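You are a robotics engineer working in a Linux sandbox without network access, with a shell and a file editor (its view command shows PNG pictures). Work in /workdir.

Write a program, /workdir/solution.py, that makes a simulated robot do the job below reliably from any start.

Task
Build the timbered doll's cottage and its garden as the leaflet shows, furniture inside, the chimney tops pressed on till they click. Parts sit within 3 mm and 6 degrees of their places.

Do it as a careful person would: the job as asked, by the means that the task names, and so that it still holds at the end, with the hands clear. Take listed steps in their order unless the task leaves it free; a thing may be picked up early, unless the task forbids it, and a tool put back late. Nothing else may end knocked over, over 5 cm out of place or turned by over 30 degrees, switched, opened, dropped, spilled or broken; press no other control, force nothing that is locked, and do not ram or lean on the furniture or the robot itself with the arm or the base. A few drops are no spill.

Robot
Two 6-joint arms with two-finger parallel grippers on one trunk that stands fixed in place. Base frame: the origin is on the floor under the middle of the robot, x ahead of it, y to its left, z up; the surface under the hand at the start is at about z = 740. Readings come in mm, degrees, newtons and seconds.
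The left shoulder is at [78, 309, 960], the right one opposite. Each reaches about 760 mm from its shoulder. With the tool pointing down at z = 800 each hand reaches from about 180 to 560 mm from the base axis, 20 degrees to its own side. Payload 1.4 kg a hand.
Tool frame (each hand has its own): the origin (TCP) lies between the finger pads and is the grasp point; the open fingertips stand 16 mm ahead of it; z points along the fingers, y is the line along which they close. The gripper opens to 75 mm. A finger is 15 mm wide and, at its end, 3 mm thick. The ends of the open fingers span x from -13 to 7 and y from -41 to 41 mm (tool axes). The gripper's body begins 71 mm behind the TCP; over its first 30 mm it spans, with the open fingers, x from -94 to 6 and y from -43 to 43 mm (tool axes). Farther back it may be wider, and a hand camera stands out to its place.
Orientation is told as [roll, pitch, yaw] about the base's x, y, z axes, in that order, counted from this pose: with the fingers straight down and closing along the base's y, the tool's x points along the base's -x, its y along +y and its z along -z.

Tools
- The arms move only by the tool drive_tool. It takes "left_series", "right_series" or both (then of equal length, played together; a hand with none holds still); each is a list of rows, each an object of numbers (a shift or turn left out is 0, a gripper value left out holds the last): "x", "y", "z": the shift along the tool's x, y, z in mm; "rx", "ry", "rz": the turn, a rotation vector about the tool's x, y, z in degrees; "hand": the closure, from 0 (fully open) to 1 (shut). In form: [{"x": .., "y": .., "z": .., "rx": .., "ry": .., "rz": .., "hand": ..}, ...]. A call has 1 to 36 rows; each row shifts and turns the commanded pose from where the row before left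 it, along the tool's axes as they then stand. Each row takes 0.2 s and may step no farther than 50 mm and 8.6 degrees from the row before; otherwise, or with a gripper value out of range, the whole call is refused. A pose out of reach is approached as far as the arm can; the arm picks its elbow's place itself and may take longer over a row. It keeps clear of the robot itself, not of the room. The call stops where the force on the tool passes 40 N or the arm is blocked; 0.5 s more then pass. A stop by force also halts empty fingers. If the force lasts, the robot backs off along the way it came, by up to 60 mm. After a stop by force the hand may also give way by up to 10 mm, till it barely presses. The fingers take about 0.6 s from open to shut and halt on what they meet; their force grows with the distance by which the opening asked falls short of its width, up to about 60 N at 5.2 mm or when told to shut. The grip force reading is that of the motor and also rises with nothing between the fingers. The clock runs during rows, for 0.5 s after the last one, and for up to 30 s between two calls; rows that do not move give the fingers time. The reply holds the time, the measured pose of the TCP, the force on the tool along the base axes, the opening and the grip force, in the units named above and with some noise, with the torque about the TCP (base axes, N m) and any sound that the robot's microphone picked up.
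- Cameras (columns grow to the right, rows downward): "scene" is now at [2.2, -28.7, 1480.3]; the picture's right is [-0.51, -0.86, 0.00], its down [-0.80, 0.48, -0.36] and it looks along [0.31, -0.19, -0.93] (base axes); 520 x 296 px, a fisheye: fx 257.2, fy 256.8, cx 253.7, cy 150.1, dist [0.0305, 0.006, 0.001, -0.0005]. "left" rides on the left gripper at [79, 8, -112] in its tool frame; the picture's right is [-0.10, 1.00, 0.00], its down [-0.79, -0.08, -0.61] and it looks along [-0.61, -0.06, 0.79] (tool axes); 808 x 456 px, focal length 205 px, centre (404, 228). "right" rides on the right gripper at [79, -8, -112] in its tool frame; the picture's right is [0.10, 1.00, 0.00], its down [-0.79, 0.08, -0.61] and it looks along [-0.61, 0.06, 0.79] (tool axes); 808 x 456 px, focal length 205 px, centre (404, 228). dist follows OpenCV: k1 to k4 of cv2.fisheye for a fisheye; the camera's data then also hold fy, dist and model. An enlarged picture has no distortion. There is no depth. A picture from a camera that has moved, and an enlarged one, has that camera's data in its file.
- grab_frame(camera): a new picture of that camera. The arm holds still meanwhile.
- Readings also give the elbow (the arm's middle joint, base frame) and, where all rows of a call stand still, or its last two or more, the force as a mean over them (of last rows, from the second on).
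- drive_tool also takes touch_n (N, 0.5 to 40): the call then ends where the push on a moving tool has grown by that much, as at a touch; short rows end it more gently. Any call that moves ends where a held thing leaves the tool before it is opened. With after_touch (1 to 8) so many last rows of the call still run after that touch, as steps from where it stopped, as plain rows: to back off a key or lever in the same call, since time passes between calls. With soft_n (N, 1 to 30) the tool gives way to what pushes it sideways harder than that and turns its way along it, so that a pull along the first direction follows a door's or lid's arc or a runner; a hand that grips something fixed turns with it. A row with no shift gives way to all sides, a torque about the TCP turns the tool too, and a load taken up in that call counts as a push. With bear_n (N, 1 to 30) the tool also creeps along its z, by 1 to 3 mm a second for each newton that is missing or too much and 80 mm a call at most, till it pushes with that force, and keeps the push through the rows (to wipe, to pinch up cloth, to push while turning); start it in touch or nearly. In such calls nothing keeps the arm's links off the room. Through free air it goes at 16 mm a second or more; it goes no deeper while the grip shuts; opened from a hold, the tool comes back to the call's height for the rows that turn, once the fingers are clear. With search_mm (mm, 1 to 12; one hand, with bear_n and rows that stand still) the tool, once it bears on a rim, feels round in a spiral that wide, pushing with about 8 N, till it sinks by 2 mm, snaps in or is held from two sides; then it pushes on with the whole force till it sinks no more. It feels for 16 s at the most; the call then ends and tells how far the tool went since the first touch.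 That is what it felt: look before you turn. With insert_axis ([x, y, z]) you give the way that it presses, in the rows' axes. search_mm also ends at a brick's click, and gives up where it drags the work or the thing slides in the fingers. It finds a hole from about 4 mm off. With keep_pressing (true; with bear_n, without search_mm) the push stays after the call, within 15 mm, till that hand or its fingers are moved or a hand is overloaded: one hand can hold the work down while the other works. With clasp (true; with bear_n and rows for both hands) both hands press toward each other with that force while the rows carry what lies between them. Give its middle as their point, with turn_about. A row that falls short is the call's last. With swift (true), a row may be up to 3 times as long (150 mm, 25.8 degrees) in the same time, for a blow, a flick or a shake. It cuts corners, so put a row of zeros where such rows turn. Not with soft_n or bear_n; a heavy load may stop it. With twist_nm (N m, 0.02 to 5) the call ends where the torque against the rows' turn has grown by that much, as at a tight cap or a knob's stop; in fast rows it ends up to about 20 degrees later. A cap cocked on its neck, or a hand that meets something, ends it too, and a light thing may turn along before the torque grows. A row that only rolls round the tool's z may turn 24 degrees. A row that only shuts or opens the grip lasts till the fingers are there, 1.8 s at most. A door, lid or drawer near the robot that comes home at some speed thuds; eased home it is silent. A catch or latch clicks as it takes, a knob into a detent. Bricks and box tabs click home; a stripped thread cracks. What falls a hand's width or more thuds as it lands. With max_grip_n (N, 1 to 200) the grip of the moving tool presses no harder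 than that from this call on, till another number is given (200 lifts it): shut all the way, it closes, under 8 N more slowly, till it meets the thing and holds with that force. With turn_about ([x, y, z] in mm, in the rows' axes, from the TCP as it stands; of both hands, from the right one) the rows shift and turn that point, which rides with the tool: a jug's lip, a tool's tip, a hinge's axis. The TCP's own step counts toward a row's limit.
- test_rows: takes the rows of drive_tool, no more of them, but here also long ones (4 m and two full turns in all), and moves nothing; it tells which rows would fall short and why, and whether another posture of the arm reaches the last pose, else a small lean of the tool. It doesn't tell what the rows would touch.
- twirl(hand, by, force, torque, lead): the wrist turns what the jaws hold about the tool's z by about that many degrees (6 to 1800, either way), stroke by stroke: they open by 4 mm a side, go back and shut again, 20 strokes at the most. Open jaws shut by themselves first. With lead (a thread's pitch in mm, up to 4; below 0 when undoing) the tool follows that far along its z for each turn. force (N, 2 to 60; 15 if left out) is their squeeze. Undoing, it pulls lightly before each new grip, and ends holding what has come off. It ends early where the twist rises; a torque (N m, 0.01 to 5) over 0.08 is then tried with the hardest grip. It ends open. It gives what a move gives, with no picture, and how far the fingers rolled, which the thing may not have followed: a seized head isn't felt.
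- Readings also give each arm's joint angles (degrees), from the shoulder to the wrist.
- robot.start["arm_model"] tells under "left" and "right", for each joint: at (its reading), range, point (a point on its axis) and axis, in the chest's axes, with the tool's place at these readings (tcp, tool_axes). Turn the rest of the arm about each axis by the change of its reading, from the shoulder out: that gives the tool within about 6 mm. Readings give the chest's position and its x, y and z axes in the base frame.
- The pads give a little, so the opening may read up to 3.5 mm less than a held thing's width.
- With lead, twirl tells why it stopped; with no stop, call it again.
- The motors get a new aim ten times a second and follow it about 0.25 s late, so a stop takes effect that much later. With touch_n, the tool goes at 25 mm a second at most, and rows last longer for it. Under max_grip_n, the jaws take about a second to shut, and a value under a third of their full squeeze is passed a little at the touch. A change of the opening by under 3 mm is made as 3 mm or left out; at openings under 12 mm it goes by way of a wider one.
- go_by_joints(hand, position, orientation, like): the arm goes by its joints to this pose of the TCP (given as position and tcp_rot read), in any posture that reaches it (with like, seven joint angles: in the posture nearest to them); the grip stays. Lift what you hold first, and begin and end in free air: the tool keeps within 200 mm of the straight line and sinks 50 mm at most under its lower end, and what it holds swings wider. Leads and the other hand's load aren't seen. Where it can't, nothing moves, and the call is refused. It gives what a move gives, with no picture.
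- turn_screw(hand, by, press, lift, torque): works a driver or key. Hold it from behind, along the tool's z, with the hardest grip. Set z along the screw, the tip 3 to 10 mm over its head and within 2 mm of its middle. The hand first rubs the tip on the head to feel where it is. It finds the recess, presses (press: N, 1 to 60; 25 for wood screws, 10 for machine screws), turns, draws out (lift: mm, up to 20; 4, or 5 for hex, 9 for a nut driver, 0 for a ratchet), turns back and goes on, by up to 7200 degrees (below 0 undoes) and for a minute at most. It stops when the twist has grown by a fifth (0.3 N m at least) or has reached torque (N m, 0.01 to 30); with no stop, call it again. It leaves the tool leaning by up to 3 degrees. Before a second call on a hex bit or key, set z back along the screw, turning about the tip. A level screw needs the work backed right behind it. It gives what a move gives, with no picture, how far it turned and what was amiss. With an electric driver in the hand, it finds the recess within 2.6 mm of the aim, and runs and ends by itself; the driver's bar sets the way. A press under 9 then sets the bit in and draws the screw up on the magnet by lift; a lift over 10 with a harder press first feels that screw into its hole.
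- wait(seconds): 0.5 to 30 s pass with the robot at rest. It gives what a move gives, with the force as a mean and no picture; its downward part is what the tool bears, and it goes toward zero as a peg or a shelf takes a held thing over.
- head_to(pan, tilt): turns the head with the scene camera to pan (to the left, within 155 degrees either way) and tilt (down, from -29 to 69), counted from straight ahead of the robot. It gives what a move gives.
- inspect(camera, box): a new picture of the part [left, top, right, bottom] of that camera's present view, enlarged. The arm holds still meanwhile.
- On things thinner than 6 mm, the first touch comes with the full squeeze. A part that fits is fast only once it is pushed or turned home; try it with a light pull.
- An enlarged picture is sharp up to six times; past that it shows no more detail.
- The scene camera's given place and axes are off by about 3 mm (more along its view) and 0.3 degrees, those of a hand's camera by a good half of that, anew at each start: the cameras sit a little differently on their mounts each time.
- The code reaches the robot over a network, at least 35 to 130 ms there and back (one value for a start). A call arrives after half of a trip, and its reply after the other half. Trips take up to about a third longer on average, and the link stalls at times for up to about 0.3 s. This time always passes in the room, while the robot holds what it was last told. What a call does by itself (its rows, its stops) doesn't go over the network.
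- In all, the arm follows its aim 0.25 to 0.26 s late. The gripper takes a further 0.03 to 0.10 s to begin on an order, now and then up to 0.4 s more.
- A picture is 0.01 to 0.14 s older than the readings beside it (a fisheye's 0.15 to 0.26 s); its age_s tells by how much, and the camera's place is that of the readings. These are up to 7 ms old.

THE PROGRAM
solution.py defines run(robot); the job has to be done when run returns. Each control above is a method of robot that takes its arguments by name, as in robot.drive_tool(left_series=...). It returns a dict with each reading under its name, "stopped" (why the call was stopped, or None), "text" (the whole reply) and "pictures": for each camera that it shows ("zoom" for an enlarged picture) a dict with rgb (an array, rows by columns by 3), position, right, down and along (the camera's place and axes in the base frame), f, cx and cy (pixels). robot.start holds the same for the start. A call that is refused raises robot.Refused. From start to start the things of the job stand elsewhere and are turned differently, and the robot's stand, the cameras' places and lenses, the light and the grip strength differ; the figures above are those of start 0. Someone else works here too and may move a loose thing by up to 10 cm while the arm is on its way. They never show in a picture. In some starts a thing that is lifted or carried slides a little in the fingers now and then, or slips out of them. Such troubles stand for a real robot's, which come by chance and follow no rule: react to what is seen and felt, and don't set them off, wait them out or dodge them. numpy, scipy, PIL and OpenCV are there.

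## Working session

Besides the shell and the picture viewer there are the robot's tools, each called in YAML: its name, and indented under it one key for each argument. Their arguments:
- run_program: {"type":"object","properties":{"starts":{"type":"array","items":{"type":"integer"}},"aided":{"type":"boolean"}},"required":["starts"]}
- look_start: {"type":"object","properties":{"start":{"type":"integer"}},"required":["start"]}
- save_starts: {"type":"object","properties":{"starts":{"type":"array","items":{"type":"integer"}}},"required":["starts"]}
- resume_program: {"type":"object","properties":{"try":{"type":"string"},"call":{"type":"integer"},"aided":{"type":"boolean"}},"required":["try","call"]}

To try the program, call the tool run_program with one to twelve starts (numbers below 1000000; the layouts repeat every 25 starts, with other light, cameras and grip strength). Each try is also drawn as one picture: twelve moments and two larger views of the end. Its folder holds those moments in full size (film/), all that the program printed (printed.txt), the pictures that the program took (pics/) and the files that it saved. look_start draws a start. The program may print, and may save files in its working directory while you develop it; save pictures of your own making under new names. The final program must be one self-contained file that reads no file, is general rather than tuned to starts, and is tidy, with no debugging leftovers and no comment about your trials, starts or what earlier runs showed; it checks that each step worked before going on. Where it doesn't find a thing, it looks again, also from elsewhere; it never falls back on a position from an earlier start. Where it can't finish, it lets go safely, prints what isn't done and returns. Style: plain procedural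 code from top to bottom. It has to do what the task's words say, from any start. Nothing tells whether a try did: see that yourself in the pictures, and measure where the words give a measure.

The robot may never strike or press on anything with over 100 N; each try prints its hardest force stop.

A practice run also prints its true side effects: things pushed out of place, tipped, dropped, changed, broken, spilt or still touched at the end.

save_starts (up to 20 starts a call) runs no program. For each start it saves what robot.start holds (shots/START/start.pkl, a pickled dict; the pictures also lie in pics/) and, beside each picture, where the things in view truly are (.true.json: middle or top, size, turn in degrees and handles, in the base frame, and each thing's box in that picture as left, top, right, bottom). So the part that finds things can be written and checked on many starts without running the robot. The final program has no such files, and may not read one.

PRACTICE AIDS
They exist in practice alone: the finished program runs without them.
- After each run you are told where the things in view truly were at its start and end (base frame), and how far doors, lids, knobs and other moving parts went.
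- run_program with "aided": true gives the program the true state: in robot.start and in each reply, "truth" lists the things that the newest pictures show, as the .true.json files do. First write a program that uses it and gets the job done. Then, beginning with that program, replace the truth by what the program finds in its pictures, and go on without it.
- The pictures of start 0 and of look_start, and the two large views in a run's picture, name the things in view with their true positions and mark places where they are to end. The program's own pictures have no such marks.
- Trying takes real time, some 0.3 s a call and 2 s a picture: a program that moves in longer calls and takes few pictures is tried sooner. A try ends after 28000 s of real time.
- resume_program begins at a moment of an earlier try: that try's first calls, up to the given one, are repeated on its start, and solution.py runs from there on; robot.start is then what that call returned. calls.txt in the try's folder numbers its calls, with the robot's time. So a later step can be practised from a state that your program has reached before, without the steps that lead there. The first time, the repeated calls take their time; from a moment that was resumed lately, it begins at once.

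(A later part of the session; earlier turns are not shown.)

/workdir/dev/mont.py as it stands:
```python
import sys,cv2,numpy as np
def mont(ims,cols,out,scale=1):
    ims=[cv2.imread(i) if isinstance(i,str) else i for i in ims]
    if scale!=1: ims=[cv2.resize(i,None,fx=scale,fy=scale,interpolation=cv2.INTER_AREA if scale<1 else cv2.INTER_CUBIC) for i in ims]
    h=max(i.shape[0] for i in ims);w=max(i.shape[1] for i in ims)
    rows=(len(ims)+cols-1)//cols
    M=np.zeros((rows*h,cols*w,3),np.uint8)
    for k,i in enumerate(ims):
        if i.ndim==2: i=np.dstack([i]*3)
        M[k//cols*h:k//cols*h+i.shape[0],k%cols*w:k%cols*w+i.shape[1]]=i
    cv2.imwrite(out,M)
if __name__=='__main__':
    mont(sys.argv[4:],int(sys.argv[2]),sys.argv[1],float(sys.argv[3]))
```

View /workdir/runs/034_start5/film.png

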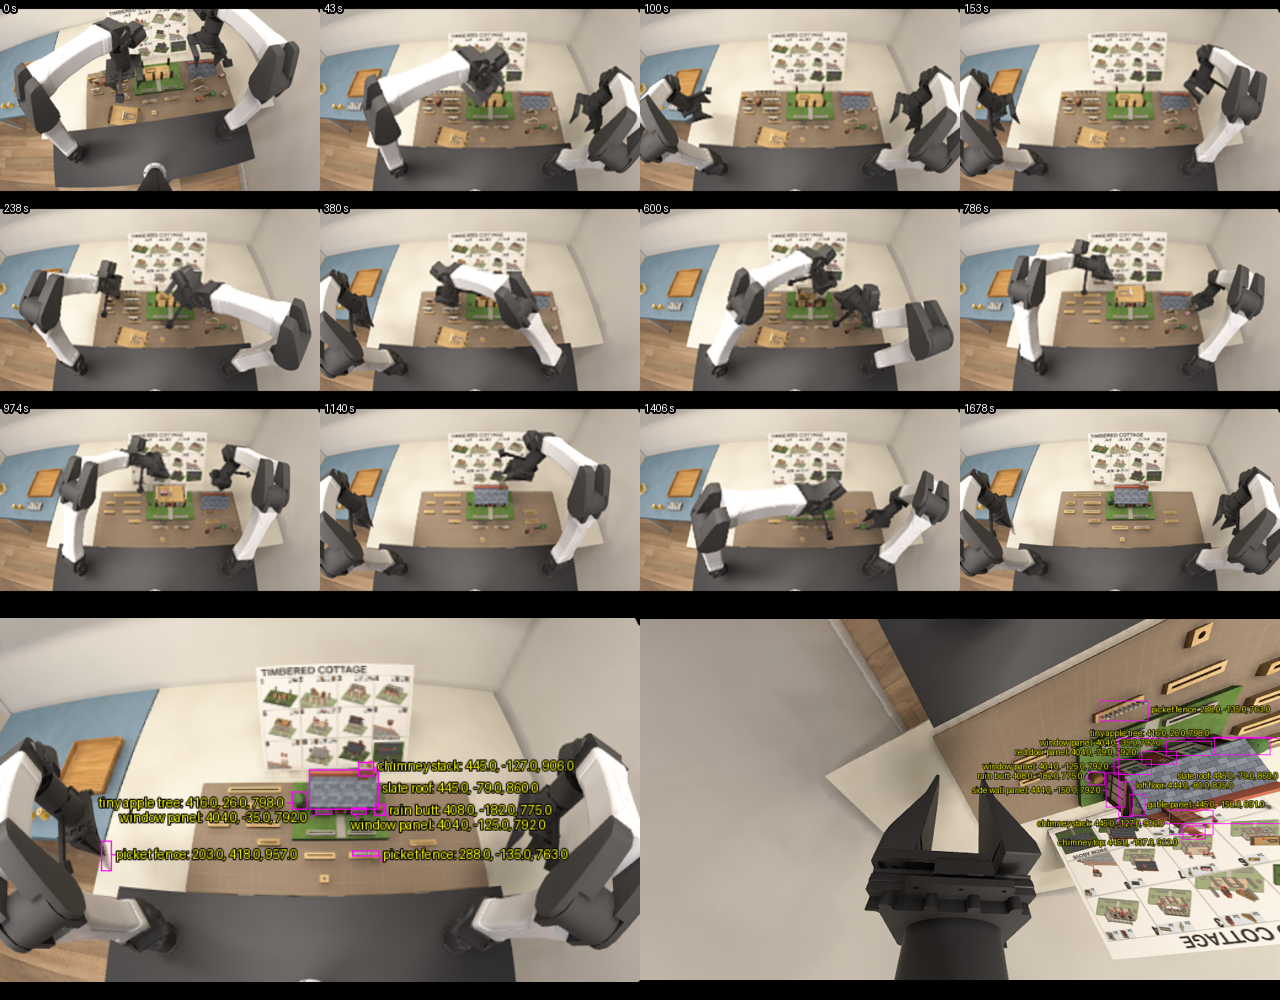

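```bash
cd /workdir && sed -n 376,545p runs/034_start5/log.txt | cut -c1-210
```

```text
 580 SAVED roof clock 1085 real 814 cpu 184
 580 chimney take right w22.0 tilt 20 lean 0 total 1.0 at [-174. -336.   -0.] then goal tilt 20 lean 0 cost 0.3 sunk 8.6
 585    last look 0.85 [-0.52  0.   -0.31] [ 0.41  0.57 -0.07]
 587    close_on [1.55 1.38 0.44] [-0.09  0.1   0.32]
 588    close_on [ 0.28  1.68 -0.2 ] [ 0.14 -0.01  0.43]
 589    close_on [0.42 0.1  0.13] [ 0.25 -0.06 -0.05]
 590    grip 21.1 22 51.4
 591 chimney goal  tilt 20 lean 0 cost 0.3 sunk 8.6
 591 SAVED held clock 1107 real 825 cpu 186
 598    held 0.75 ['0.92', '0.00'] [ 0.36 -0.83  1.29] [-0.79  0.37 -0.2 ] sd [0.35 0.16 0.19]
 598    bearer 0.70 [0.63 0.22 0.65] [-0.07 -0.03  0.12]
 599    hover 0.73 -1.76
 600    hover 0.60 2.07
 602    held 0.72 ['0.94', '0.00'] [-0.14  0.01  0.46] [-0.13 -0.04  0.06] sd [0.31 0.16 0.21]
 602    bearer 0.59 [0.28 0.04 1.06] [-0.05 -0.01  0.15]
 602    aligned 0.82 2.12
 603    lowered to 8 errors 0.81 -1.69 [-1.8 -0.9  4.7]
 605    held 0.71 ['1.00', '0.00'] [-0.24  0.68 -0.5 ] [ 0.19  0.3  -0.04] sd [0.46 0.23 0.47]
 605    bearer 0.30 [0.43 0.08 0.93] [ 0.04 -0.16  0.17]
 605    entered 1.46 -2.13
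 606    lowered to 8.6 errors 2.14 -1.56 [ 2.  -0.2  5.7]
 611    placed 0.79 off 2.02 angle 0.40 [0.66 2.11 0.94]
 612 chimney take right w34.0 tilt 10 lean 0 total 1.0 at [  1. -46. 142.] then goal tilt 10 lean 0 cost 0.0 sunk 8.6
 618    last look 0.58 [-0.13  0.1  -0.17] [-0.24  0.4   0.05]
 620    close_on [ 0.1  -1.43  1.13] [ 0.2  -0.17 -0.28]
 621    close_on [ 0.56 -1.28  1.19] [ 0.13 -0.09 -0.3 ]
 622    close_on [ 0.69 -1.09  0.54] [ 0.14  0.   -0.28]
 623    grip 33.0 34 52.1
 624 chimney goal  tilt 10 lean 0 cost 1.3 sunk 8.6
 624 SAVED held clock 1160 real 859 cpu 192
 629    held 0.56 ['0.00', '0.88'] [-0.22  0.05 -0.59] [-0.06 -0.53  0.06] sd [0.18 0.21 0.17]
 629    bearer 0.74 [0.33 1.01 0.39] [-0.25 -0.24 -0.2 ]
 630    hover 0.91 -1.66
 631    hover 0.62 -2.30
 632    hover 0.61 -0.13
 634    held 0.55 ['0.00', '0.96'] [-0.05 -0.01 -0.06] [-0.06  0.04 -0.05] sd [0.16 0.22 0.18]
 634    bearer 0.67 [0.39 1.52 0.64] [-0.32 -0.3  -0.27]
 634    aligned 0.82 -0.46
 635    lowered to 8 errors 1.34 -1.55 [ 0.  -0.7  4.7]
 638    held 0.50 ['0.00', '0.95'] [ 0.3   0.04 -0.  ] [ 0.13 -0.36  0.16] sd [0.24 0.39 0.42]
 638    bearer 0.70 [0.17 0.83 0.02] [-0.19 -0.25 -0.29]
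 638    entered 0.38 -0.89
 639    lowered to 8.6 errors 0.48 -0.41 [-1.9  0.1  3.9]
 644    placed 0.62 off 0.62 angle 0.64 [-0.51  1.1   0.79]
 645 SAVED chimney clock 1189 real 883 cpu 196
 649    patch 105 [-182.88   59.75    0.  ]
 653    patch 1175 [-50.26 -14.95  17.68]
 654    patch 338 [-100.11  -53.79   13.5 ]
 655    patch 260 [-100.25   50.13   13.5 ]
 661    patch 270 [14.95 76.66 13.5 ]
 674    patch 187 [-157.18 -283.67    0.  ]
 678    patch 391 [-47.86 -46.33  13.5 ]
 679    patch 347 [-271.68   13.87   -9.  ]
 680        pot 371 344 q 1.78 shown 1.01 found 0.54 [-269.19   24.1    -2.23] [-0.22  0.97  0.01]
 680        pot 371 326 q 1.69 shown 0.97 found 0.39 [-272.54    9.12   -2.91] [-0.22 -0.98 -0.  ]
 680        pot 360 330 q 1.69 shown 0.97 found 0.25 [-269.05   24.32    1.16] [-0.25  0.92 -0.29]
 680        pot 360 288 q 1.46 shown 0.95 found 0.25 [-272.19   10.4    -3.25] [-0.26 -0.93  0.27]
 680    found pot [-269.19   24.1    -2.23] [-0.22  0.97  0.01] -13
 680 pot NO LEG
 680 SAVED pot clock 1268 real 935 cpu 216
 683    patch 246 [-181.55 -213.     -0.  ]
 684        pot 384 379 q 1.96 shown 0.96 found 0.82 [-183.7  -213.62    6.56] [-0.16  0.99  0.04]
 684        pot 384 330 q 1.69 shown 0.95 found 0.78 [-170.09 -206.98    7.35] [-0.16 -0.99 -0.04]
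 684    found pot [-183.7  -213.62    6.56] [-0.16  0.99  0.04] 116
 684 pot take right w12.0 tilt 12 lean 0 total 8.4 at [-184. -214.    7.] then goal tilt 80 lean 0 cost 3.6 sunk 7
 689    last look 0.80 [-1.1  -0.37 -0.1 ] [-0.16  0.22  0.18]
 691    close_on [-1.19 -1.53 -1.81] [ 0.31  0.26 -0.78]
 692    close_on [-0.35  0.25  0.78] [ 0.24  0.12 -0.11]
 693    grip 10.6 12 51.7
 694 pot goal  tilt 80 lean 0 cost 3.6 sunk 7
 694 SAVED held clock 1298 real 950 cpu 220
 703    searched in hand 0.37 -> 0.12 (np.float64(0.2861189614091857), np.float64(12.57330918283801))
 703    held 0.37 ['0.00', '0.96'] [1.07 0.07 0.38] [ 0.4  -0.45 -0.  ] sd [0.23 0.2  0.18]
 703    bearer 0.64 [-0.46  0.92  0.36] [ -0.23  -0.38 179.5 ]
 704    hover 0.80 -1.81
 705    hover 1.19 0.59
 706    hover 0.39 0.23
 710    searched in hand 0.36 -> 0.16 (np.float64(1.480845623434079), np.float64(15.509272553633233))
 710    held 0.36 ['0.00', '0.98'] [0.02 0.11 0.85] [ 0.1   0.1  -0.02] sd [0.24 0.27 0.18]
 710    bearer 0.64 [-0.39  1.09  0.14] [ -0.48  -0.33 179.46]
 710    aligned 0.32 1.30
 711    lowered to 7 errors 1.02 0.93 [ 0.3 -0.8  4.3]
 715    searched in hand 0.39 -> 0.39 (np.float64(0.22385405725951807), np.float64(0.9077444906963982))
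 715    held 0.39 ['0.00', '0.94'] [ 0.08 -0.6   0.44] [ 0.21 -0.36 -0.02] sd [0.29 0.46 0.21]
 715    bearer 0.43 [ 0.04  1.52 -0.05] [ -1.05  -0.51 179.69]
 715    entered 0.45 1.58
 716    pushed 8 errors 0.41 -0.18 [-0.2 -1.1  6.7] 0
 717    pushed 13 errors 0.93 -1.98 [-0.1 -0.5 11. ] 0
 718    REPLY right None ['heard: snap']
 718    pushed 18 errors 0.48 -4.86 [ 0.2  0.  12.7] 0
 719    pushed 23 errors 1.22 -7.11 [-0.8 -1.4 17.8] 0
 720    pushed 28 errors 2.84 -13.11 [-0.7 -0.7 19.8] 0
 721    pushed 33 errors 3.07 -14.64 [-0.1 -1.1 23.1] 0
 727    placed 0.51 off 1.96 angle 0.73 [0.84 2.69 0.81]
 728 SAVED pot clock 1343 real 991 cpu 226
 728 barrel take right w21.2 tilt 8 lean 0 total 2.7 at [-184. -182.   -0.] then goal tilt 10 lean 0 cost 0.4 sunk 4
 733    last look 0.57 [ 0.82  0.08 -0.12] [ 0.39 -1.06 -0.77]
 735    close_on [0.32 0.09 0.31] [-0.02 -0.01  0.59]
 736    grip 19.8 21.2 51.8
 737 barrel goal  tilt 10 lean 0 cost 1.2 sunk 4
 737 SAVED held clock 1361 real 1000 cpu 228
 746    searched in hand 0.40 -> 0.13 (np.float64(7.160133198392697), np.float64(53.40917733056523))
 746    held 0.40 ['0.84', '0.69'] [-0.46 -0.34  0.54] [ 1.03 -0.16  0.  ] sd [0.71 0.6  0.53]
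 747    hover 2.44 0.71
 748    hover 1.23 0.88
 749    hover 0.44 0.02
 751    held 0.46 ['1.00', '0.67'] [0.09 0.27 0.2 ] [ 0.32 -0.11 -0.  ] sd [0.68 0.6  0.5 ]
 751    aligned 0.61 0.22
 752    lowered to 4 errors 0.68 -0.51 [-0.8 -1.3  5.2]
 754    held 0.64 ['1.00', '0.73'] [0.05 0.5  0.69] [ 0.35 -0.05 -0.  ] sd [0.68 0.45 0.52]
 754    entered 0.45 0.18
 759    placed 0.61 off 0.72 angle 0.30 [-0.04  0.6   0.4 ]
 760 SAVED barrel clock 1397 real 1029 cpu 235
 760 tree take right w32.2 tilt 17 lean 0 total 6.2 at [-168. -219.    3.] then goal tilt 60 lean 0 cost 2.6 sunk 11.6
 765    last look 0.87 [ 0.14 -0.03  0.03] [ 0.3  -0.06  0.13]
 767    close_on [ 0.45  1.95 -0.16] [-0.04 -0.17  0.32]
 768    close_on [0.39 0.32 0.83] [-0.14 -0.02  0.21]
 769    grip 30.1 32.2 52.2
 770 tree goal  tilt 60 lean 0 cost 4.3 sunk 11.6
 770 SAVED held clock 1413 real 1037 cpu 237
 781    searched in hand 0.52 -> 0.24 (np.float64(73.72365683385419), np.float64(83.20945658530387))
 781    held 0.52 ['0.74', '0.66'] [-0.44 -0.13  0.06] [-0.24  0.08 -0.03] sd [0.31 0.23 0.19]
 782    hover 0.99 0.54
 783    hover 3.12 -2.53
 784    hover 1.02 0.14
 785    hover 1.28 0.37
 786    hover 2.09 -0.10
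 787    hover 1.05 -0.46
 789    held 0.50 ['0.71', '0.58'] [ 0.76 -0.52  0.44] [0.08 0.04 0.11] sd [0.32 0.24 0.19]
 789    aligned 1.34 -0.02
 790    hover 4.07 -1.77
 791    hover 2.01 1.15
 792    hover 0.95 -0.23
 793    hover 0.92 -0.08
 794    hover 0.99 0.26
 795    hover 1.22 0.10
 797    held 0.50 ['0.75', '0.57'] [ 0.15 -0.48  0.24] [-0.08 -0.02  0.17] sd [0.33 0.26 0.19]
 797    aligned 1.72 0.34
 798    hover 1.10 0.84
 799    hover 0.99 0.44
 800    hover 0.64 0.24
 802    held 0.49 ['0.74', '0.61'] [ 0.1   0.22 -0.12] [0.03 0.06 0.08] sd [0.36 0.27 0.19]
 802    aligned 0.58 0.12
 803    lowered to 8 errors 0.75 -4.19 [ 0.4 -0.6  3.5]
 805    held 0.50 ['0.69', '0.64'] [ 0.28 -0.59  0.42] [-0.1  -0.22 -0.17] sd [0.36 0.31 0.21]
 805    entered 0.58 -3.77
 806    lowered to 11.6 errors 0.67 -0.66 [-0.4 -1.2  5. ]
 812    placed 0.59 off 0.51 angle 0.02 [-0.21 -0.4  -0.25]
 813 SAVED tree clock 1496 real 1093 cpu 250
 813 fence take left w4.0 tilt 0 lean 0 total 0.8 at [-156.   55.    0.] then goal tilt 0 lean 0 cost 0.0 sunk 8
 821    last look 0.79 [ 0.4  -0.19 -0.12] [-0.27 -0.41  0.16]
 823    close_on [-0.25 -0.52 -0.09] [0.09 0.06 0.09]
 824    grip 2.9 4 52.0
 825 fence goal  tilt 0 lean 0 cost 0.0 sunk 8
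 825 SAVED held clock 1527 real 1107 cpu 253
 834    searched in hand 0.53 -> 0.54 (np.float64(0.23333651873950773), np.float64(0.3302601913502116))
 834    held 0.53 ['0.57', '0.71'] [1.12 0.56 0.16] [ 0.84 -1.49  0.65] sd [0.3  0.18 0.26]
 835    hover 1.13 -0.06
 836    hover 0.52 0.11
 838    held 0.52 ['0.47', '0.66'] [-0.05 -0.12  0.49] [ 0.03 -0.6   0.27] sd [0.31 0.19 0.26]
 838    aligned 0.57 0.61
 839    lowered to 8 errors 0.96 7.36 [-1.2  1.2  6.9]
 841    held 0.50 ['0.48', '0.65'] [-0.04  0.31  0.67] [-0.07  0.63 -0.07] sd [0.29 0.18 0.26]
 841    entered 1.25 8.00
 842    hover 1.10 -1.70
 843    hover 0.63 0.88
 844    hover 1.58 1.06
 845    hover 0.72 0.50
 847    held 0.46 ['0.47', '0.68'] [ 0.99  0.11 -1.29] [ 0.33 -1.87  0.45] sd [0.24 0.2  0.26]
 847    aligned 1.94 -0.69
```

```bash
cd /workdir && cat src/b_kit.py
```

```text
# ---------------------------------------------------------------------------
# The kit. Its frame lies on the mat under the middle of the cottage, x to the
# back, y to the left. A part's frame lies in the middle of its underside.
# ---------------------------------------------------------------------------

GRASS, PINE, STONE, OAK = (103, 130, 60), (178, 142, 92), (172, 161, 137), (91, 64, 43)
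MAT, EARTH, BRASS, PLASTER = (139, 116, 92), (113, 92, 68), (155, 108, 32), (262, 248, 214)
BEAM, RED, GLASS, BRICK = (98, 71, 48), (180, 87, 65), (110, 130, 140), (183, 105, 75)
SLATE, TILE, PINK, CLAY = (119, 119, 122), (188, 102, 74), (216, 151, 151), (203, 121, 79)
LEAF, BARK, CASK, BLUE = (90, 123, 67), (84, 58, 39), (150, 104, 64), (80, 96, 124)
WHITE, CAP, SOOT, STEEL = (225, 210, 184), (163, 150, 127), (58, 50, 42), (85, 85, 82)
TABLE = (215, 203, 180)
MASK = (-1, -1, -1)  # the colour of what pictures are not asked about

TABLE_Z, LAWN_Z, POST_Z = -9.0, 13.6, 71.6
LOFT_Z = POST_Z + 5
ROOF_Z = 71.6
STUB_Z = ROOF_Z + 69.4
CAP_Z = STUB_Z + 24
MAT_BOX = (-254.0, 65.7, -389.6, 389.6)
TABLE_FRONT = -290.0


def lathe(profile, colour):
    """A turned shape from pairs of radius and height."""
    return [cone(0, 0, a[0], b[0], a[1], b[1], colour) for a, b in zip(profile, profile[1:])]


def prism(outline, x0, x1, colour):
    return solid([(x, y, z) for x in (x0, x1) for y, z in outline], colour)


def painted(y0, y1, z0, z1, colour):
    return block(-2.1, 2.1, y0, y1, z0, z1, colour)


def foot(dx, dy, inset, height, colour):
    """The bevelled lower end of a part."""
    return solid([(a * (dx / 2 - less), b * (dy / 2 - less), z) for a in (-1, 1) for b in (-1, 1)
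                  for less, z in ((inset, 0), (0, height))], colour)


def wall_solids(length, studs=(), sill=True):
    end = length / 2 - 3.5
    return ([box(0, 0, 4, length, 2, 57.6, PLASTER), foot(4, length, 1, 2, PLASTER), painted(-end, end, 52, 56, BEAM)]
            + [painted(-end, end, z, z + 4, BEAM) for z in (2, 16) if sill]
            + [painted(y - 1.9, y + 1.9, 6, 52, BEAM) for y in studs])


def gable_solids():
    return [prism([(-41, 8), (41, 8), (0, 49)], -2, 2, PLASTER), box(0, 0, 4, 60, 0, 8, PLASTER),
            painted(-14, 14, 30.8, 34, BEAM), painted(-37, 37, 8, 11.4, BEAM)]


def fence_solids():
    outline = [(-2.1, 8), (2.1, 8), (-2.1, 26), (2.1, 26), (0, 29)]
    return ([box(0, 0, 4, 62, 0, 8, WHITE), box(0, 0, 2.5, 60, 18, 21.5, WHITE)]
            + [prism([(7 * k + y, z) for y, z in outline], -2, 2, WHITE) for k in range(-4, 5)])


def loft_solids():
    solids = [box(0, 0, 96, 156, 0, 5, PINE), box(0, 0, 40, 5, 5, 29, PLASTER)] + frame(0, 33, 22, 38, 3, 5, 8, BLUE)
    for y in (-70, 70):
        solids += [box(0, y + s * 3.95, 61.2, 3.1, 5, 13, OAK) for s in (-1, 1)]
        solids += [solid([(s * x, y + dy, z) for dy in (-5.5, 5.5)
                          for x, z in ((30.6, 5), (45, 5), (45, 7.5), (39.5, 13), (30.6, 13))], OAK) for s in (-1, 1)]
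    return solids


def roof_solids():
    slabs = [solid([(s * x, y, z) for y in (-82, 82) for x, z in ((57.4, 2.4), (55, 0), (0, 59.6), (0, 54.8))], SLATE)
             for s in (-1, 1)]
    peg = [(a * w, b * w - 48, z) for a in (-1, 1) for b in (-1, 1) for w, z in ((5, 69.4), (5, 76), (3.8, 78))]
    return slabs + [box(0, 0, 8, 163.2, 55.6, 68, TILE), box(0, -48, 20, 22, 49.6, 69.4, BRICK), solid(peg, PINE)]


def chimney_solids():
    pegs = [cone(0, y, 2.5, r, z0, z1, PINE, 12) for y in (-10, 10) for r, z0, z1 in ((2.5, 24, 29.4), (1.5, 29.4, 31))]
    return [box(0, 0, 20, 22, 0, 20, BRICK), box(0, 0, 22, 34, 20, 24, CAP)] + pegs


def post_solids():
    solids = []
    for sx in (-1, 1):
        for sy in (-1, 1):
            pieces = ((-2.5, 6, -2.5, 6), (-6, -2.5, 2.5, 6), (2.5, 6, -6, -2.5), (-6, -2.5, -6, -2.5))
            solids += [block(sx * (40 + a), sx * (40 + b), sy * (70 + c), sy * (70 + d), LAWN_Z, POST_Z, OAK)
                       for a, b, c, d in pieces]
            solids.append(disc(sx * 40, sy * 70, 2, POST_Z, POST_Z + 4, BRASS, 12))
        solids += [box(x, sx * 20, dx, dy, LAWN_Z, POST_Z, OAK)
                   for x, dx, dy in ((-44.25, 3.5, 12), (-40, 5, 5), (-35.75, 3.5, 12))]
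    return solids


def garden_solids():
    z = LAWN_Z
    return ([box(-28, 0, 170, 250, 0, z - 0.1, GRASS), box(0, 0, 80, 140, z - 0.1, z, PINE),
             block(-112, -44, -11, 11, z - 0.1, z, STONE)]
            + frame(15, 28, 20, 44, 3, z, z + 4, OAK) + frame(0, -41, 38, 18, 3, z, z + 4, STONE)
            + frame(-100, 52, 4.7, 64.3, 3.6, z, z + 8, STONE) + frame(-100, -52, 4.7, 64.3, 3.6, z, z + 8, STONE)
            + ring(-36, -103, 10.9, 14.2, z, z + 4, STONE) + ring(-28, 106.2, 3.9, 8.4, z, z + 11.6, EARTH))


def holder_solids(x, y, length, height):
    end = length / 2 + 7
    return ([box(x + s * 5.3, y, 5.8, 2 * end, 0, height, PINE) for s in (-1, 1)]
            + [box(x, y + s * (end - 3), 4.8, 6, 0, height, PINE) for s in (-1, 1)])


def kind(solids, faces, turns=(0, 180)):
    """A kind of part. Faces are what the pads may take: the axis they close along and a box.

    Turns are those about z that leave it the same; a turned part has none listed.
    """
    form = shape(solids)
    size = np.ptp(form["points"], axis=0).max()
    volumes = [ConvexHull(s["points"]).volume for s in solids]
    return {"shape": form, "skin": skin(solids, max(2.5, size / 25)), "size": size, "turns": turns,
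            "centre": (form["points"].min(0) + form["points"].max(0)) / 2,
            "middle": np.average([s["points"].mean(0) for s in solids], 0, volumes),
            "faces": [(axis, np.reshape(b, (3, 2))) for axis, b in faces]}


def wall_kind(solids, length):
    return kind(solids, [(axis, (-2, 2, -length / 2, length / 2, 0, 57.6)) for axis in (0, 2)])


KINDS = {
    "stair": kind([block(-9, 9, 6 * k - 21, 21, 7 * k, 7 * k + 7, PINE) for k in range(7)],
                  [(0, (-9, 9, -21, 21, 0, 49)), (1, (-9, 9, 15, 21, 42, 49)), (1, (-9, 9, -21, 21, 0, 7)),
                   (2, (-9, 9, 15, 21, 0, 49))], (0,)),
    "fireplace": kind([box(0, 0, 36, 16, 0, 22.5, BRICK), box(0, 0, 36.4, 16.4, 22.5, 26.3, OAK),
                       box(0, 0, 24, 16, 26.3, 46, BRICK), box(0, 0, 20, 16.2, 3.7, 19, SOOT)],
                      [(1, (-12, 12, -8, 8, 0, 46)), (0, (-12, 12, -8, 8, 26.3, 46)), (0, (-18, 18, -8, 8, 0, 26.3)),
                       (2, (-12, 12, -8, 8, 0, 46))]),
    "side wall": wall_kind(wall_solids(74, (-12, 12)), 74),
    "long wall": wall_kind(wall_solids(134, (-48, -24, 0, 24, 48)), 134),
    "door": wall_kind(wall_solids(34, sill=False) + [painted(-11, 11, 0, 46.1, RED)], 34),
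    "window": wall_kind(wall_solids(44) + [painted(-8.4, 8.4, 26.6, 43, GLASS)], 44),
    "loft": kind(loft_solids(), [(1, (-20, 20, -2.5, 2.5, 5, 29)), (0, (-20, 20, -2.5, 2.5, 5, 29)),
                                 (2, (-48, 48, -60, 60, 0, 5))], (0,)),
    "cot": kind([block(-10, 10, -18, 15.6, 0, 8, OAK), block(-10, 10, 15.6, 18, 0, 17, OAK),
                 block(-6.8, 6.8, 7.4, 14.7, 8, 11.5, WHITE), block(-9.4, 9.4, -17.3, 6, 8, 11.7, PINK)],
                [(0, (-10, 10, -18, 18, 0, 10)), (1, (-10, 10, -18, 18, 0, 8)), (1, (-10, 10, 15.6, 18, 10, 17)),
                 (2, (-9, 9, -17, 6, 0, 11.7))], (0,)),
    "gable": kind(gable_solids(), [(0, (-2, 2, -41, 41, 0, 49)), (1, (-2, 2, -30, 30, 0, 8)), (2, (-2, 2, -3, 3, 0, 49))]),
    "roof": kind(roof_solids(), [(0, (-4, 4, -37, 81, 56, 68)), (1, (-5, 5, -53, -43, 69.4, 76)),
                                 (1, (-10, 10, -59, -37, 52, 69.4)), (0, (-10, 10, -59, -37, 52, 69.4))], (0,)),
    "chimney": kind(chimney_solids(), [(0, (-11, 11, -17, 17, 10, 24)), (1, (-11, 11, -17, 17, 10, 24)),
                                       (0, (-10, 10, -11, 11, 0, 20)), (1, (-10, 10, -11, 11, 0, 20)),
                                       (2, (-10, 10, -6, 6, 0, 24))]),
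    "pot": kind(lathe([(6, 0), (6, 2), (5.5, 3), (5.25, 12), (6, 13), (6, 15)], CLAY) + [disc(0, 0, 4, 15, 15.1, SOOT)],
                [(0, (-6, 6, -1, 1, 0, 15)), (2, (-6, 6, -6, 6, 0, 15))], ()),
    "barrel": kind(lathe([(9.3, 0), (10.6, 8.7), (10.6, 16.3), (9.3, 25)], CASK),
                   [(0, (-10.6, 10.6, -1, 1, 5, 20)), (2, (-9, 9, -9, 9, 0, 25))], ()),
    "tree": kind(lathe([(1.9, 0), (3.5, 2.5), (3.5, 36.5)], BARK)
                 + lathe([(5, 36.5), (13.1, 41.5), (16.1, 53), (13.2, 64.5), (4.9, 70.6)], LEAF),
                 [(0, (-3.5, 3.5, -1, 1, 3, 36)), (0, (-16.1, 16.1, -1, 1, 48, 58))], ()),
    "fence": kind(fence_solids(), [(0, (-2, 2, -31, 31, 0, 27)), (1, (-2, 2, -31, 31, 0, 8)), (2, (-2, 2, -29, 29, 0, 29))]),
}

# The leaflet's steps in order: the kind of part, its place, and how deep it is sunk into what takes it.
STEPS = [
    ("stair", flat_pose(15, 28, LAWN_Z), 4), ("fireplace", flat_pose(0, -41, LAWN_Z), 4),
    ("long wall", flat_pose(40, 0, LAWN_Z), 58),
    ("side wall", flat_pose(0, -70, LAWN_Z, 90), 58), ("side wall", flat_pose(0, 70, LAWN_Z, 90), 58),
    ("door", flat_pose(-40, 0, LAWN_Z), 58),
    ("window", flat_pose(-40, -45, LAWN_Z), 58), ("window", flat_pose(-40, 45, LAWN_Z), 58),
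    ("loft", flat_pose(0, 0, POST_Z), 4),
    ("cot", flat_pose(0, 33, LOFT_Z), 3),
    ("gable", flat_pose(0, 70, LOFT_Z, 90), 8), ("gable", flat_pose(0, -70, LOFT_Z, 90), 8),
    ("roof", flat_pose(0, 0, ROOF_Z), 6),
    ("chimney", flat_pose(0, -48, STUB_Z), 8.6),
    ("pot", flat_pose(0, -38, CAP_Z), 7), ("pot", flat_pose(0, -58, CAP_Z), 7),
    ("barrel", flat_pose(-36, -103, LAWN_Z), 4), ("tree", flat_pose(-28, 106.2, LAWN_Z), 11.6),
    ("fence", flat_pose(-100, 52, LAWN_Z), 8), ("fence", flat_pose(-100, -52, LAWN_Z), 8),
]
BEARERS = {"cot": "loft", "gable": "loft", "roof": "loft", "chimney": "roof", "pot": "chimney"}

# The holders that are fixed to the mat: what they are made for, their place, the slot's length and depth.
HOLDERS = [("long wall", 33.6, 232, 134, 13), ("side wall", -70.4, 200, 74, 13), ("side wall", -18.4, 200, 74, 13),
           ("door", -18.4, 320, 34, 13), ("window", -70.4, 320, 44, 13), ("window", -122.4, 182, 44, 13),
           ("gable", -126.4, -215, 60, 7.8), ("gable", -74.4, -215, 60, 7.8),
           ("fence", -156.4, 55, 62, 9.8), ("fence", -156.4, -55, 62, 9.8)]

FIXED = ([(shape(solids), np.eye(4)) for solids in
          [garden_solids(), post_solids(), [block(*MAT_BOX, TABLE_Z, 0, MAT)],
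           [box(-216.5, 45, 20, 20, 0, 14, PINE), disc(-216.5, 45, 4, 14, 14.1, OAK)]]
          + [holder_solids(*holder[1:]) for holder in HOLDERS]])


# ---------------------------------------------------------------------------
# The robot's own shape
# ---------------------------------------------------------------------------

# Sections of a finger: z, its rear edge and its thickness. The front edge is straight.
FINGER = [(16, -5, 1.9), (8, -13, 3.2), (-4, -23.5, 5.2), (-16, -33.5, 8.5), (-30, -47.5, 14.5),
          (-42, -62, 19.5), (-52, -90, 23.5), (-62, -94, 23.5)]
FINGER_FRONT = 6.3


def finger_solids(side, colour, grow=0.0):
    sections = [[(x, side * y, z + grow) for x in (rear - grow, FINGER_FRONT + grow) for y in (-grow, thick + grow)]
                for z, rear, thick in FINGER]
    return [solid(a + b, colour) for a, b in zip(sections, sections[1:])] + [
        block(-94, FINGER_FRONT, 0, side * 24, -70, -62, colour)]


PALM = [block(-96, 7, -44, 44, -84, -61, MASK), disc(-44, 0, 31, -175, -84, MASK, 12),
        block(-96, -72, -16, 16, -105, -84, MASK), block(-15, 75, -14, 14, -126, -114, MASK),
        block(70, 102, -23, 23, -135, -102, MASK)]
LINKS = [block(-42, 42, -45, 45, 60, 309, MASK), block(-55, 55, -45, 45, -45, 292, MASK),
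         block(-88, 35, -42, 42, -38, 106, MASK)]
WRIST = np.array([-44, 0, -166.3])

FINGER_SHAPES = [shape(finger_solids(side, STEEL)[:-1]) for side in (-1, 1)]
FINGER_MASKS = [shape(finger_solids(side, MASK, 0.7), 50) for side in (-1, 1)]
PALM_MASK, LINK_MASKS = shape(PALM, 50), [shape([link], 50) for link in LINKS]
FINGER_SKIN = np.r_[skin(finger_solids(1, MASK)[:3], 2.5), skin(finger_solids(1, MASK)[3:], 7)]
PALM_SKIN, LINK_SKINS = skin(PALM, 16), [skin([link], 40) for link in LINKS]
HAND_CORNERS = np.array([[x, side * y, z, 1] for side in (-1, 1) for x, y, z in
                         ((6, 4, 16), (-5, 4, 16), (-94, 40, -58), (100, 22, -104), (-44, 45, -200))])
FINGER_SWEEP = np.concatenate([skin(finger_solids(1, MASK)[k:k + 2], spacing) for k, spacing in ((0, 3.5), (2, 7), (4, 11))])
FINGER_SWEEP[:, 1] += np.where(FINGER_SWEEP[:, 1] > 0.5, 3, 0.1)
FINGER_SWEEP = np.r_[FINGER_SWEEP, FINGER_SWEEP * [1, -1, 1]]
PALM_SWEEP = np.r_[PALM_SKIN, skin(PALM, 40) - 35 * Z]
HAND_OUTLINE = np.array([(x, side * y, z) for side in (-1, 1) for z in (16, 10, 4, -3, -10, -18, -27, -38, -50, -62)
                         for x in np.linspace(np.interp(z, *np.array(FINGER)[::-1, :2].T), FINGER_FRONT, 3)
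                         for y in (0.1, 6 + np.interp(z, *np.array(FINGER)[::-1, ::2].T))]
                        + [(x, y, z) for x, z in ((-96, -84), (-75, -175), (7, -84), (102, -102), (102, -135), (60, -114)) for y in (-20, 20)])

# Where the arms must not go: the table, the leaning leaflet behind the mat, and the room's right side.
EASEL = solid([(x, y, z) for y in (-290, 290) for x, z in ((78, TABLE_Z), (240, 270), (400, 270), (400, TABLE_Z))], MASK)
LEAFLET = shape([EASEL], 999)
ROOM = shape([block(TABLE_FRONT, 900, -900, 900, -200, TABLE_Z, MASK), block(-900, 900, -900, -665, -200, 900, MASK), EASEL], 999)
# The robot's platform and the mast of its head, in the base frame.
PLATFORM = (160, 146)  # how far ahead it ends, and how high it stands over the mat
TRUNK = shape([block(-300, 160, -420, 420, 500, 895, MASK), block(-300, 40, -70, 70, 895, 1600, MASK)], 999)
```

```bash
cd /workdir && ls runs/034_start5/dbg | tail -32 | tr '\n' ' '; cat dev/case.py; cat dev/lib.py | head -150
```

```text
0765_tree_take.pkl 0781_tree_held.pkl 0789_tree_held.pkl 0797_tree_held.pkl 0802_tree_held.pkl 0805_tree_held.pkl 0812_tree_placed.pkl 0821_fence_take.pkl 0834_fence_held.pkl 0838_fence_held.pkl 0841_fence_held.pkl 0847_fence_held.pkl 0851_fence_held.pkl 0856_fence_held.pkl 0861_fence_held.pkl 0864_fence_held.pkl 0868_fence_held.pkl 0873_fence_held.pkl 0877_fence_held.pkl 0880_fence_held.pkl 0885_fence_held.pkl 0888_fence_held.pkl 0892_fence_held.pkl 0895_fence_held.pkl 0899_fence_held.pkl 0902_fence_held.pkl 0905_fence_held.pkl 0908_fence_held.pkl 0914_fence_held.pkl 0917_fence_held.pkl 0920_fence_held.pkl 0923_fence_held.pkl from lib import *
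# case.py run pattern [scale cols full]
fs=sorted(f for pat in sys.argv[2].split(',') for f in glob.glob('/workdir/runs/%s/dbg/*%s*.pkl'%(sys.argv[1],pat)));ims=[]
for f in fs:
    c=load_case(f)
    for im in case_picture(c,full=len(sys.argv)>5):
        cv2.putText(im,os.path.basename(f)[:-4],(5,20),0,.7,(0,0,255),2);ims.append(im)
mont(ims,int(sys.argv[4]) if len(sys.argv)>4 else 2,'/workdir/v/a.png',float(sys.argv[3]) if len(sys.argv)>3 else 1)
import glob,pickle,sys,time,os
for _k in('OMP','OPENBLAS','MKL'): os.environ[_k+'_NUM_THREADS']='1'
for _f in sorted(glob.glob('/workdir/src/[a-y]_*.py')): exec(compile(open(_f).read(),_f,'exec'))
cv2.setNumThreads(1);np.set_printoptions(precision=2,suppress=True,linewidth=160)
def render(view,bodies,step=1):
    w,h=view['size'];g=np.mgrid[0:h:step,0:w:step];px=np.c_[g[1].ravel(),g[0].ravel()].astype(float)
    out=np.concatenate([(lambda r:lit(r[1],r[2][:,2:]))(cast(bodies,view['T'][:3,3],rays(view,px[i:i+20000]))) for i in range(0,len(px),20000)])
    return out.reshape(g.shape[1:]+(3,))
def bgr(im,gamma=1): return np.ascontiguousarray((255*(np.clip(im,0,255)/255.)**gamma).astype(np.uint8)[...,::-1])
def overlay(view,bodies,wanted=None,scale=2,gamma=.75,crop=None):
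    im=cv2.resize(bgr(view['image'],gamma),None,fx=scale,fy=scale,interpolation=cv2.INTER_CUBIC)
    e=visible_edges(view,bodies,range(len(bodies)) if wanted is None else wanted,pitch=2,most=4000)
    if len(e['at']):
        px=project(view,edge_points(e,bodies))[0]
        off,q=edge_matches(view,e,px,3);r,w=pick_matches(off,q,np.zeros(len(px)),1.)
        for p,ww in zip(px,w):
            cv2.circle(im,tuple(int(v) for v in ((p+.5)*scale-.5)*16),12,(255,255,0) if ww>.1 else (255,0,255),-1,cv2.LINE_AA,4)
    if crop is not None:
        c=(project(view,np.array(crop[0],float))[0]*scale).astype(int);r=crop[1]
        im=cv2.getRectSubPix(im,(2*r,2*r),(float(c[0]),float(c[1])))
    return im
from mont import mont
def ortho(views,z,x0,x1,y0,y1,s=2.,grid=50):
    xs=np.arange(x1,x0,-1/s);ys=np.arange(y1,y0,-1/s)
    G=np.stack(np.broadcast_arrays(xs[:,None],ys[None,:],z),-1);out=np.zeros(G.shape,np.float32);best=np.zeros(G.shape[:2])
    for v in views:
        px,d=project(v,G);m=np.minimum(px,v['size']-1-px).min(-1);im=cv2.remap(v['image'],px.astype(np.float32),None,cv2.INTER_LINEAR)
        k=(m>best)&(d>0);out[k]=im[k];best[k]=m[k]
    im=bgr(out,.8)
    if grid:
        for x in range(int(x0//grid+1)*grid,int(x1),grid): cv2.putText(im,str(x),(0,int((x1-x)*s)+4),0,.4,(255,0,0));cv2.line(im,(35,int((x1-x)*s)),(45,int((x1-x)*s)),(255,0,0))
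        for y in range(int(y0//grid+1)*grid,int(y1),grid): cv2.putText(im,str(y),(int((y1-y)*s)-10,10),0,.4,(255,0,0));cv2.line(im,(int((y1-y)*s),14),(int((y1-y)*s),24),(255,0,0))
        for x in range(int(x0//grid+1)*grid,int(x1),grid):
            for y in range(int(y0//grid+1)*grid,int(y1),grid): cv2.drawMarker(im,(int((y1-y)*s),int((x1-x)*s)),(255,0,0),0,5)
    return im
def planeview(view,T,a,b,c,val,ra,rb,s=6.,grid=10,gamma=.6):
    """rectify on plane coord c=val of frame T; image right = axis a, image up = axis b"""
    u=np.arange(ra[0],ra[1],1/s);w=np.arange(rb[1],rb[0],-1/s);G=np.zeros((len(w),len(u),3));G[...,a]=u[None];G[...,b]=w[:,None];G[...,c]=val
    px=project(view,apply(T,G))[0];im=bgr(cv2.remap(view['image'],px.astype(np.float32),None,cv2.INTER_CUBIC),gamma)
    for x in range(int(ra[0]//grid+1)*grid,int(ra[1]),grid):
        cv2.putText(im,str(x),(int((x-ra[0])*s)-8,10),0,.35,(255,0,0))
        for y in range(int(rb[0]//grid+1)*grid,int(rb[1]),grid):
            cv2.drawMarker(im,(int((x-ra[0])*s),int((rb[1]-y)*s)),(0,0,255),0,4);cv2.putText(im,str(y),(0,int((rb[1]-y)*s)+4),0,.35,(255,0,0))
    return im
exec(compile(open('/workdir/dev/debug.py').read(),'/workdir/dev/debug.py','exec'))
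```

```bash
cd /workdir && python3 dev/case.py '034_start5' 0838_,0841_ 1 2; cat dev/debug.py
```

```text
# executed inside lib's namespace
STATE={'calls':0,'job':None,'log':None,'t0':time.time(),'pics':True}
class Counting:
    def __init__(s,r): s.r=r;s.start=r.start;s.Refused=r.Refused
    def __getattr__(s,n):
        f=getattr(s.r,n)
        def g(*a,**k):
            STATE['calls']+=1;return f(*a,**k)
        return g
def DEBUG(*a):
    if STATE['log'] is None: print(*a);return
    print('%4d'%STATE['calls'],*a,file=STATE['log'],flush=True)
def DEBUG_call(job,hand,n):
    r=job['reply'];a=job['arms'][hand]
    extra=[l for l in r['text'].split('\n') if not l.startswith(('clock','left_','right_','chest','head','left joints','right joints'))]
    if extra or r['stopped']: DEBUG('   REPLY',hand,r['stopped'],extra)
    if STATE['log']: print(STATE['calls'],r['clock'],hand,n,tool_of(a)[:3,3],'q',a['q'],'lag',twist_between(chain(a,a['q'])[0],a['aim'])[:3],'F',a['force'],'w',a['width'],file=STATE['moves'],flush=True)
def _shapes():
    d={'K'+k:v['shape'] for k,v in KINDS.items()}
    for nm,L in (('F',[f for f,_ in FIXED]),('FM',FINGER_MASKS),('FS',FINGER_SHAPES),('L',LINK_MASKS),('P',[PALM_MASK])):
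        d.update({nm+str(i):f for i,f in enumerate(L)})
    return d
_make_view=make_view
def make_view(picture,T): return dict(_make_view(picture,T),call=STATE['calls'])
def DEBUG_view(views,bodies,part,tag):
    if not STATE['pics'] or STATE['log'] is None: return
    views=views if isinstance(views,list) else [views];names={id(f):n for n,f in _shapes().items()}
    os.makedirs('dbg',exist_ok=True)
    pickle.dump({'views':[{k:v for k,v in w.items() if k not in('image','evidence','level')} for w in views],'bodies':[(names[id(f)],T) for f,T in bodies],'kind':part['kind'],'T':part['T'],'tag':tag,'first':STATE.get('first',0)},
       open('dbg/%04d_%s_%s.pkl'%(STATE['calls'],part['kind'].replace(' ',''),tag),'wb'))
def picture_files(run):
    calls=[int(l.split()[0]) for l in open(run+'/calls.txt') if 'inspect' in l or 'grab_frame' in l]
    fs=sorted((f for f in glob.glob(run+'/pics/*.png') if not os.path.basename(f).startswith('000')),key=lambda f:int(os.path.basename(f).split('_')[0]))
    return dict(zip(calls[::-1],fs[::-1]))
def load_case(path):
    c=pickle.load(open(path,'rb'));S=_shapes();run=os.path.dirname(os.path.dirname(os.path.abspath(path)))
    c['bodies']=[(S[n],T) for n,T in c['bodies']]
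    for v in c['views']:
        v['image']=cv2.GaussianBlur(cv2.imread(picture_files(run)[v['call']])[...,::-1].astype(np.float32),(0,0),.7)
    return c
def case_picture(c,T=None,scale=1,full=False):
    B=c['bodies']+[(KINDS[c['kind']]['shape'],c['T'] if T is None else T)]
    return [overlay(v,B,None if full else [len(B)-1],scale=scale) for v in c['views']]
def DEBUG_save(job,tag):
    if STATE['log'] is None: return
    DEBUG('SAVED',tag,'clock %.0f real %.0f cpu %.0f'%(job['reply']['clock'],time.time()-STATE['t0'],time.process_time()))
    pickle.dump({k:v for k,v in job.items() if k not in('robot','ground','overview')},open('job%d.pkl'%STATE['calls'],'wb'))
    if STATE.get('stop')==tag: raise SystemExit
def DEBUG_leg(job,part,L):
    tl=lambda T:np.degrees(np.arccos(-T[2,2]))
    if L is None: DEBUG(part['kind'],'NO LEG');return
    n=L.get('then',L)
    DEBUG(part['kind'],L['to'],('%s w%.1f tilt %.0f lean %.0f total %.1f at %s then %s'%(L['hand'],L['width'],tl(L['tool']),L['lean'],L['total'],part['T'][:3,3].round(),n['to']) if L['to']=='take' else ''),
      ('tilt %.0f lean %.0f cost %.1f sunk %s'%(tl(n['tool']),n['lean'],n['cost'],n.get('sunk')) if n['to']!='hand' else ''))
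    if L['to']!='take': DEBUG_save(job,'held')
def dev_run(robot,resume=None,stop=None,body=None):
    STATE.update(log=open('log.txt','w'),moves=open('moves.txt','w'),stop=stop,t0=time.time());robot=Counting(robot)
    try:
        if resume and robot.start['clock']>1:
            cands=[]
            for run,call in resume:
                f=glob.glob('/workdir/runs/%s*/job%d.pkl'%(run,call))[0];job=pickle.load(open(f,'rb'));cands.append((abs(job['reply']['clock']-robot.start['clock']),f,call,job))
            _,f,call,job=min(cands,key=lambda c:c[0])
            for part in job['parts']: part.setdefault('tried',[])
            STATE['calls']=call;job['robot']=robot;DEBUG('resumed',f)
        else:
            job=new_job(robot);get_bearings(job)
        (body or build)(job)
    except SystemExit: pass
    DEBUG('END cpu %.0f real %.0f'%(time.process_time(),time.time()-STATE['t0']))

def DEBUG_look(hand,view,T,sure):
    d=twist_between(view['T'],T)
    if STATE['log']: print(STATE['calls'],'LOOK',hand,'f %.0f found %.2f'%(view['f'],view['found']),d[:3],np.degrees(d[3:]),'sd',np.sqrt(np.diag(sure))[:3],file=STATE['moves'],flush=True)
```

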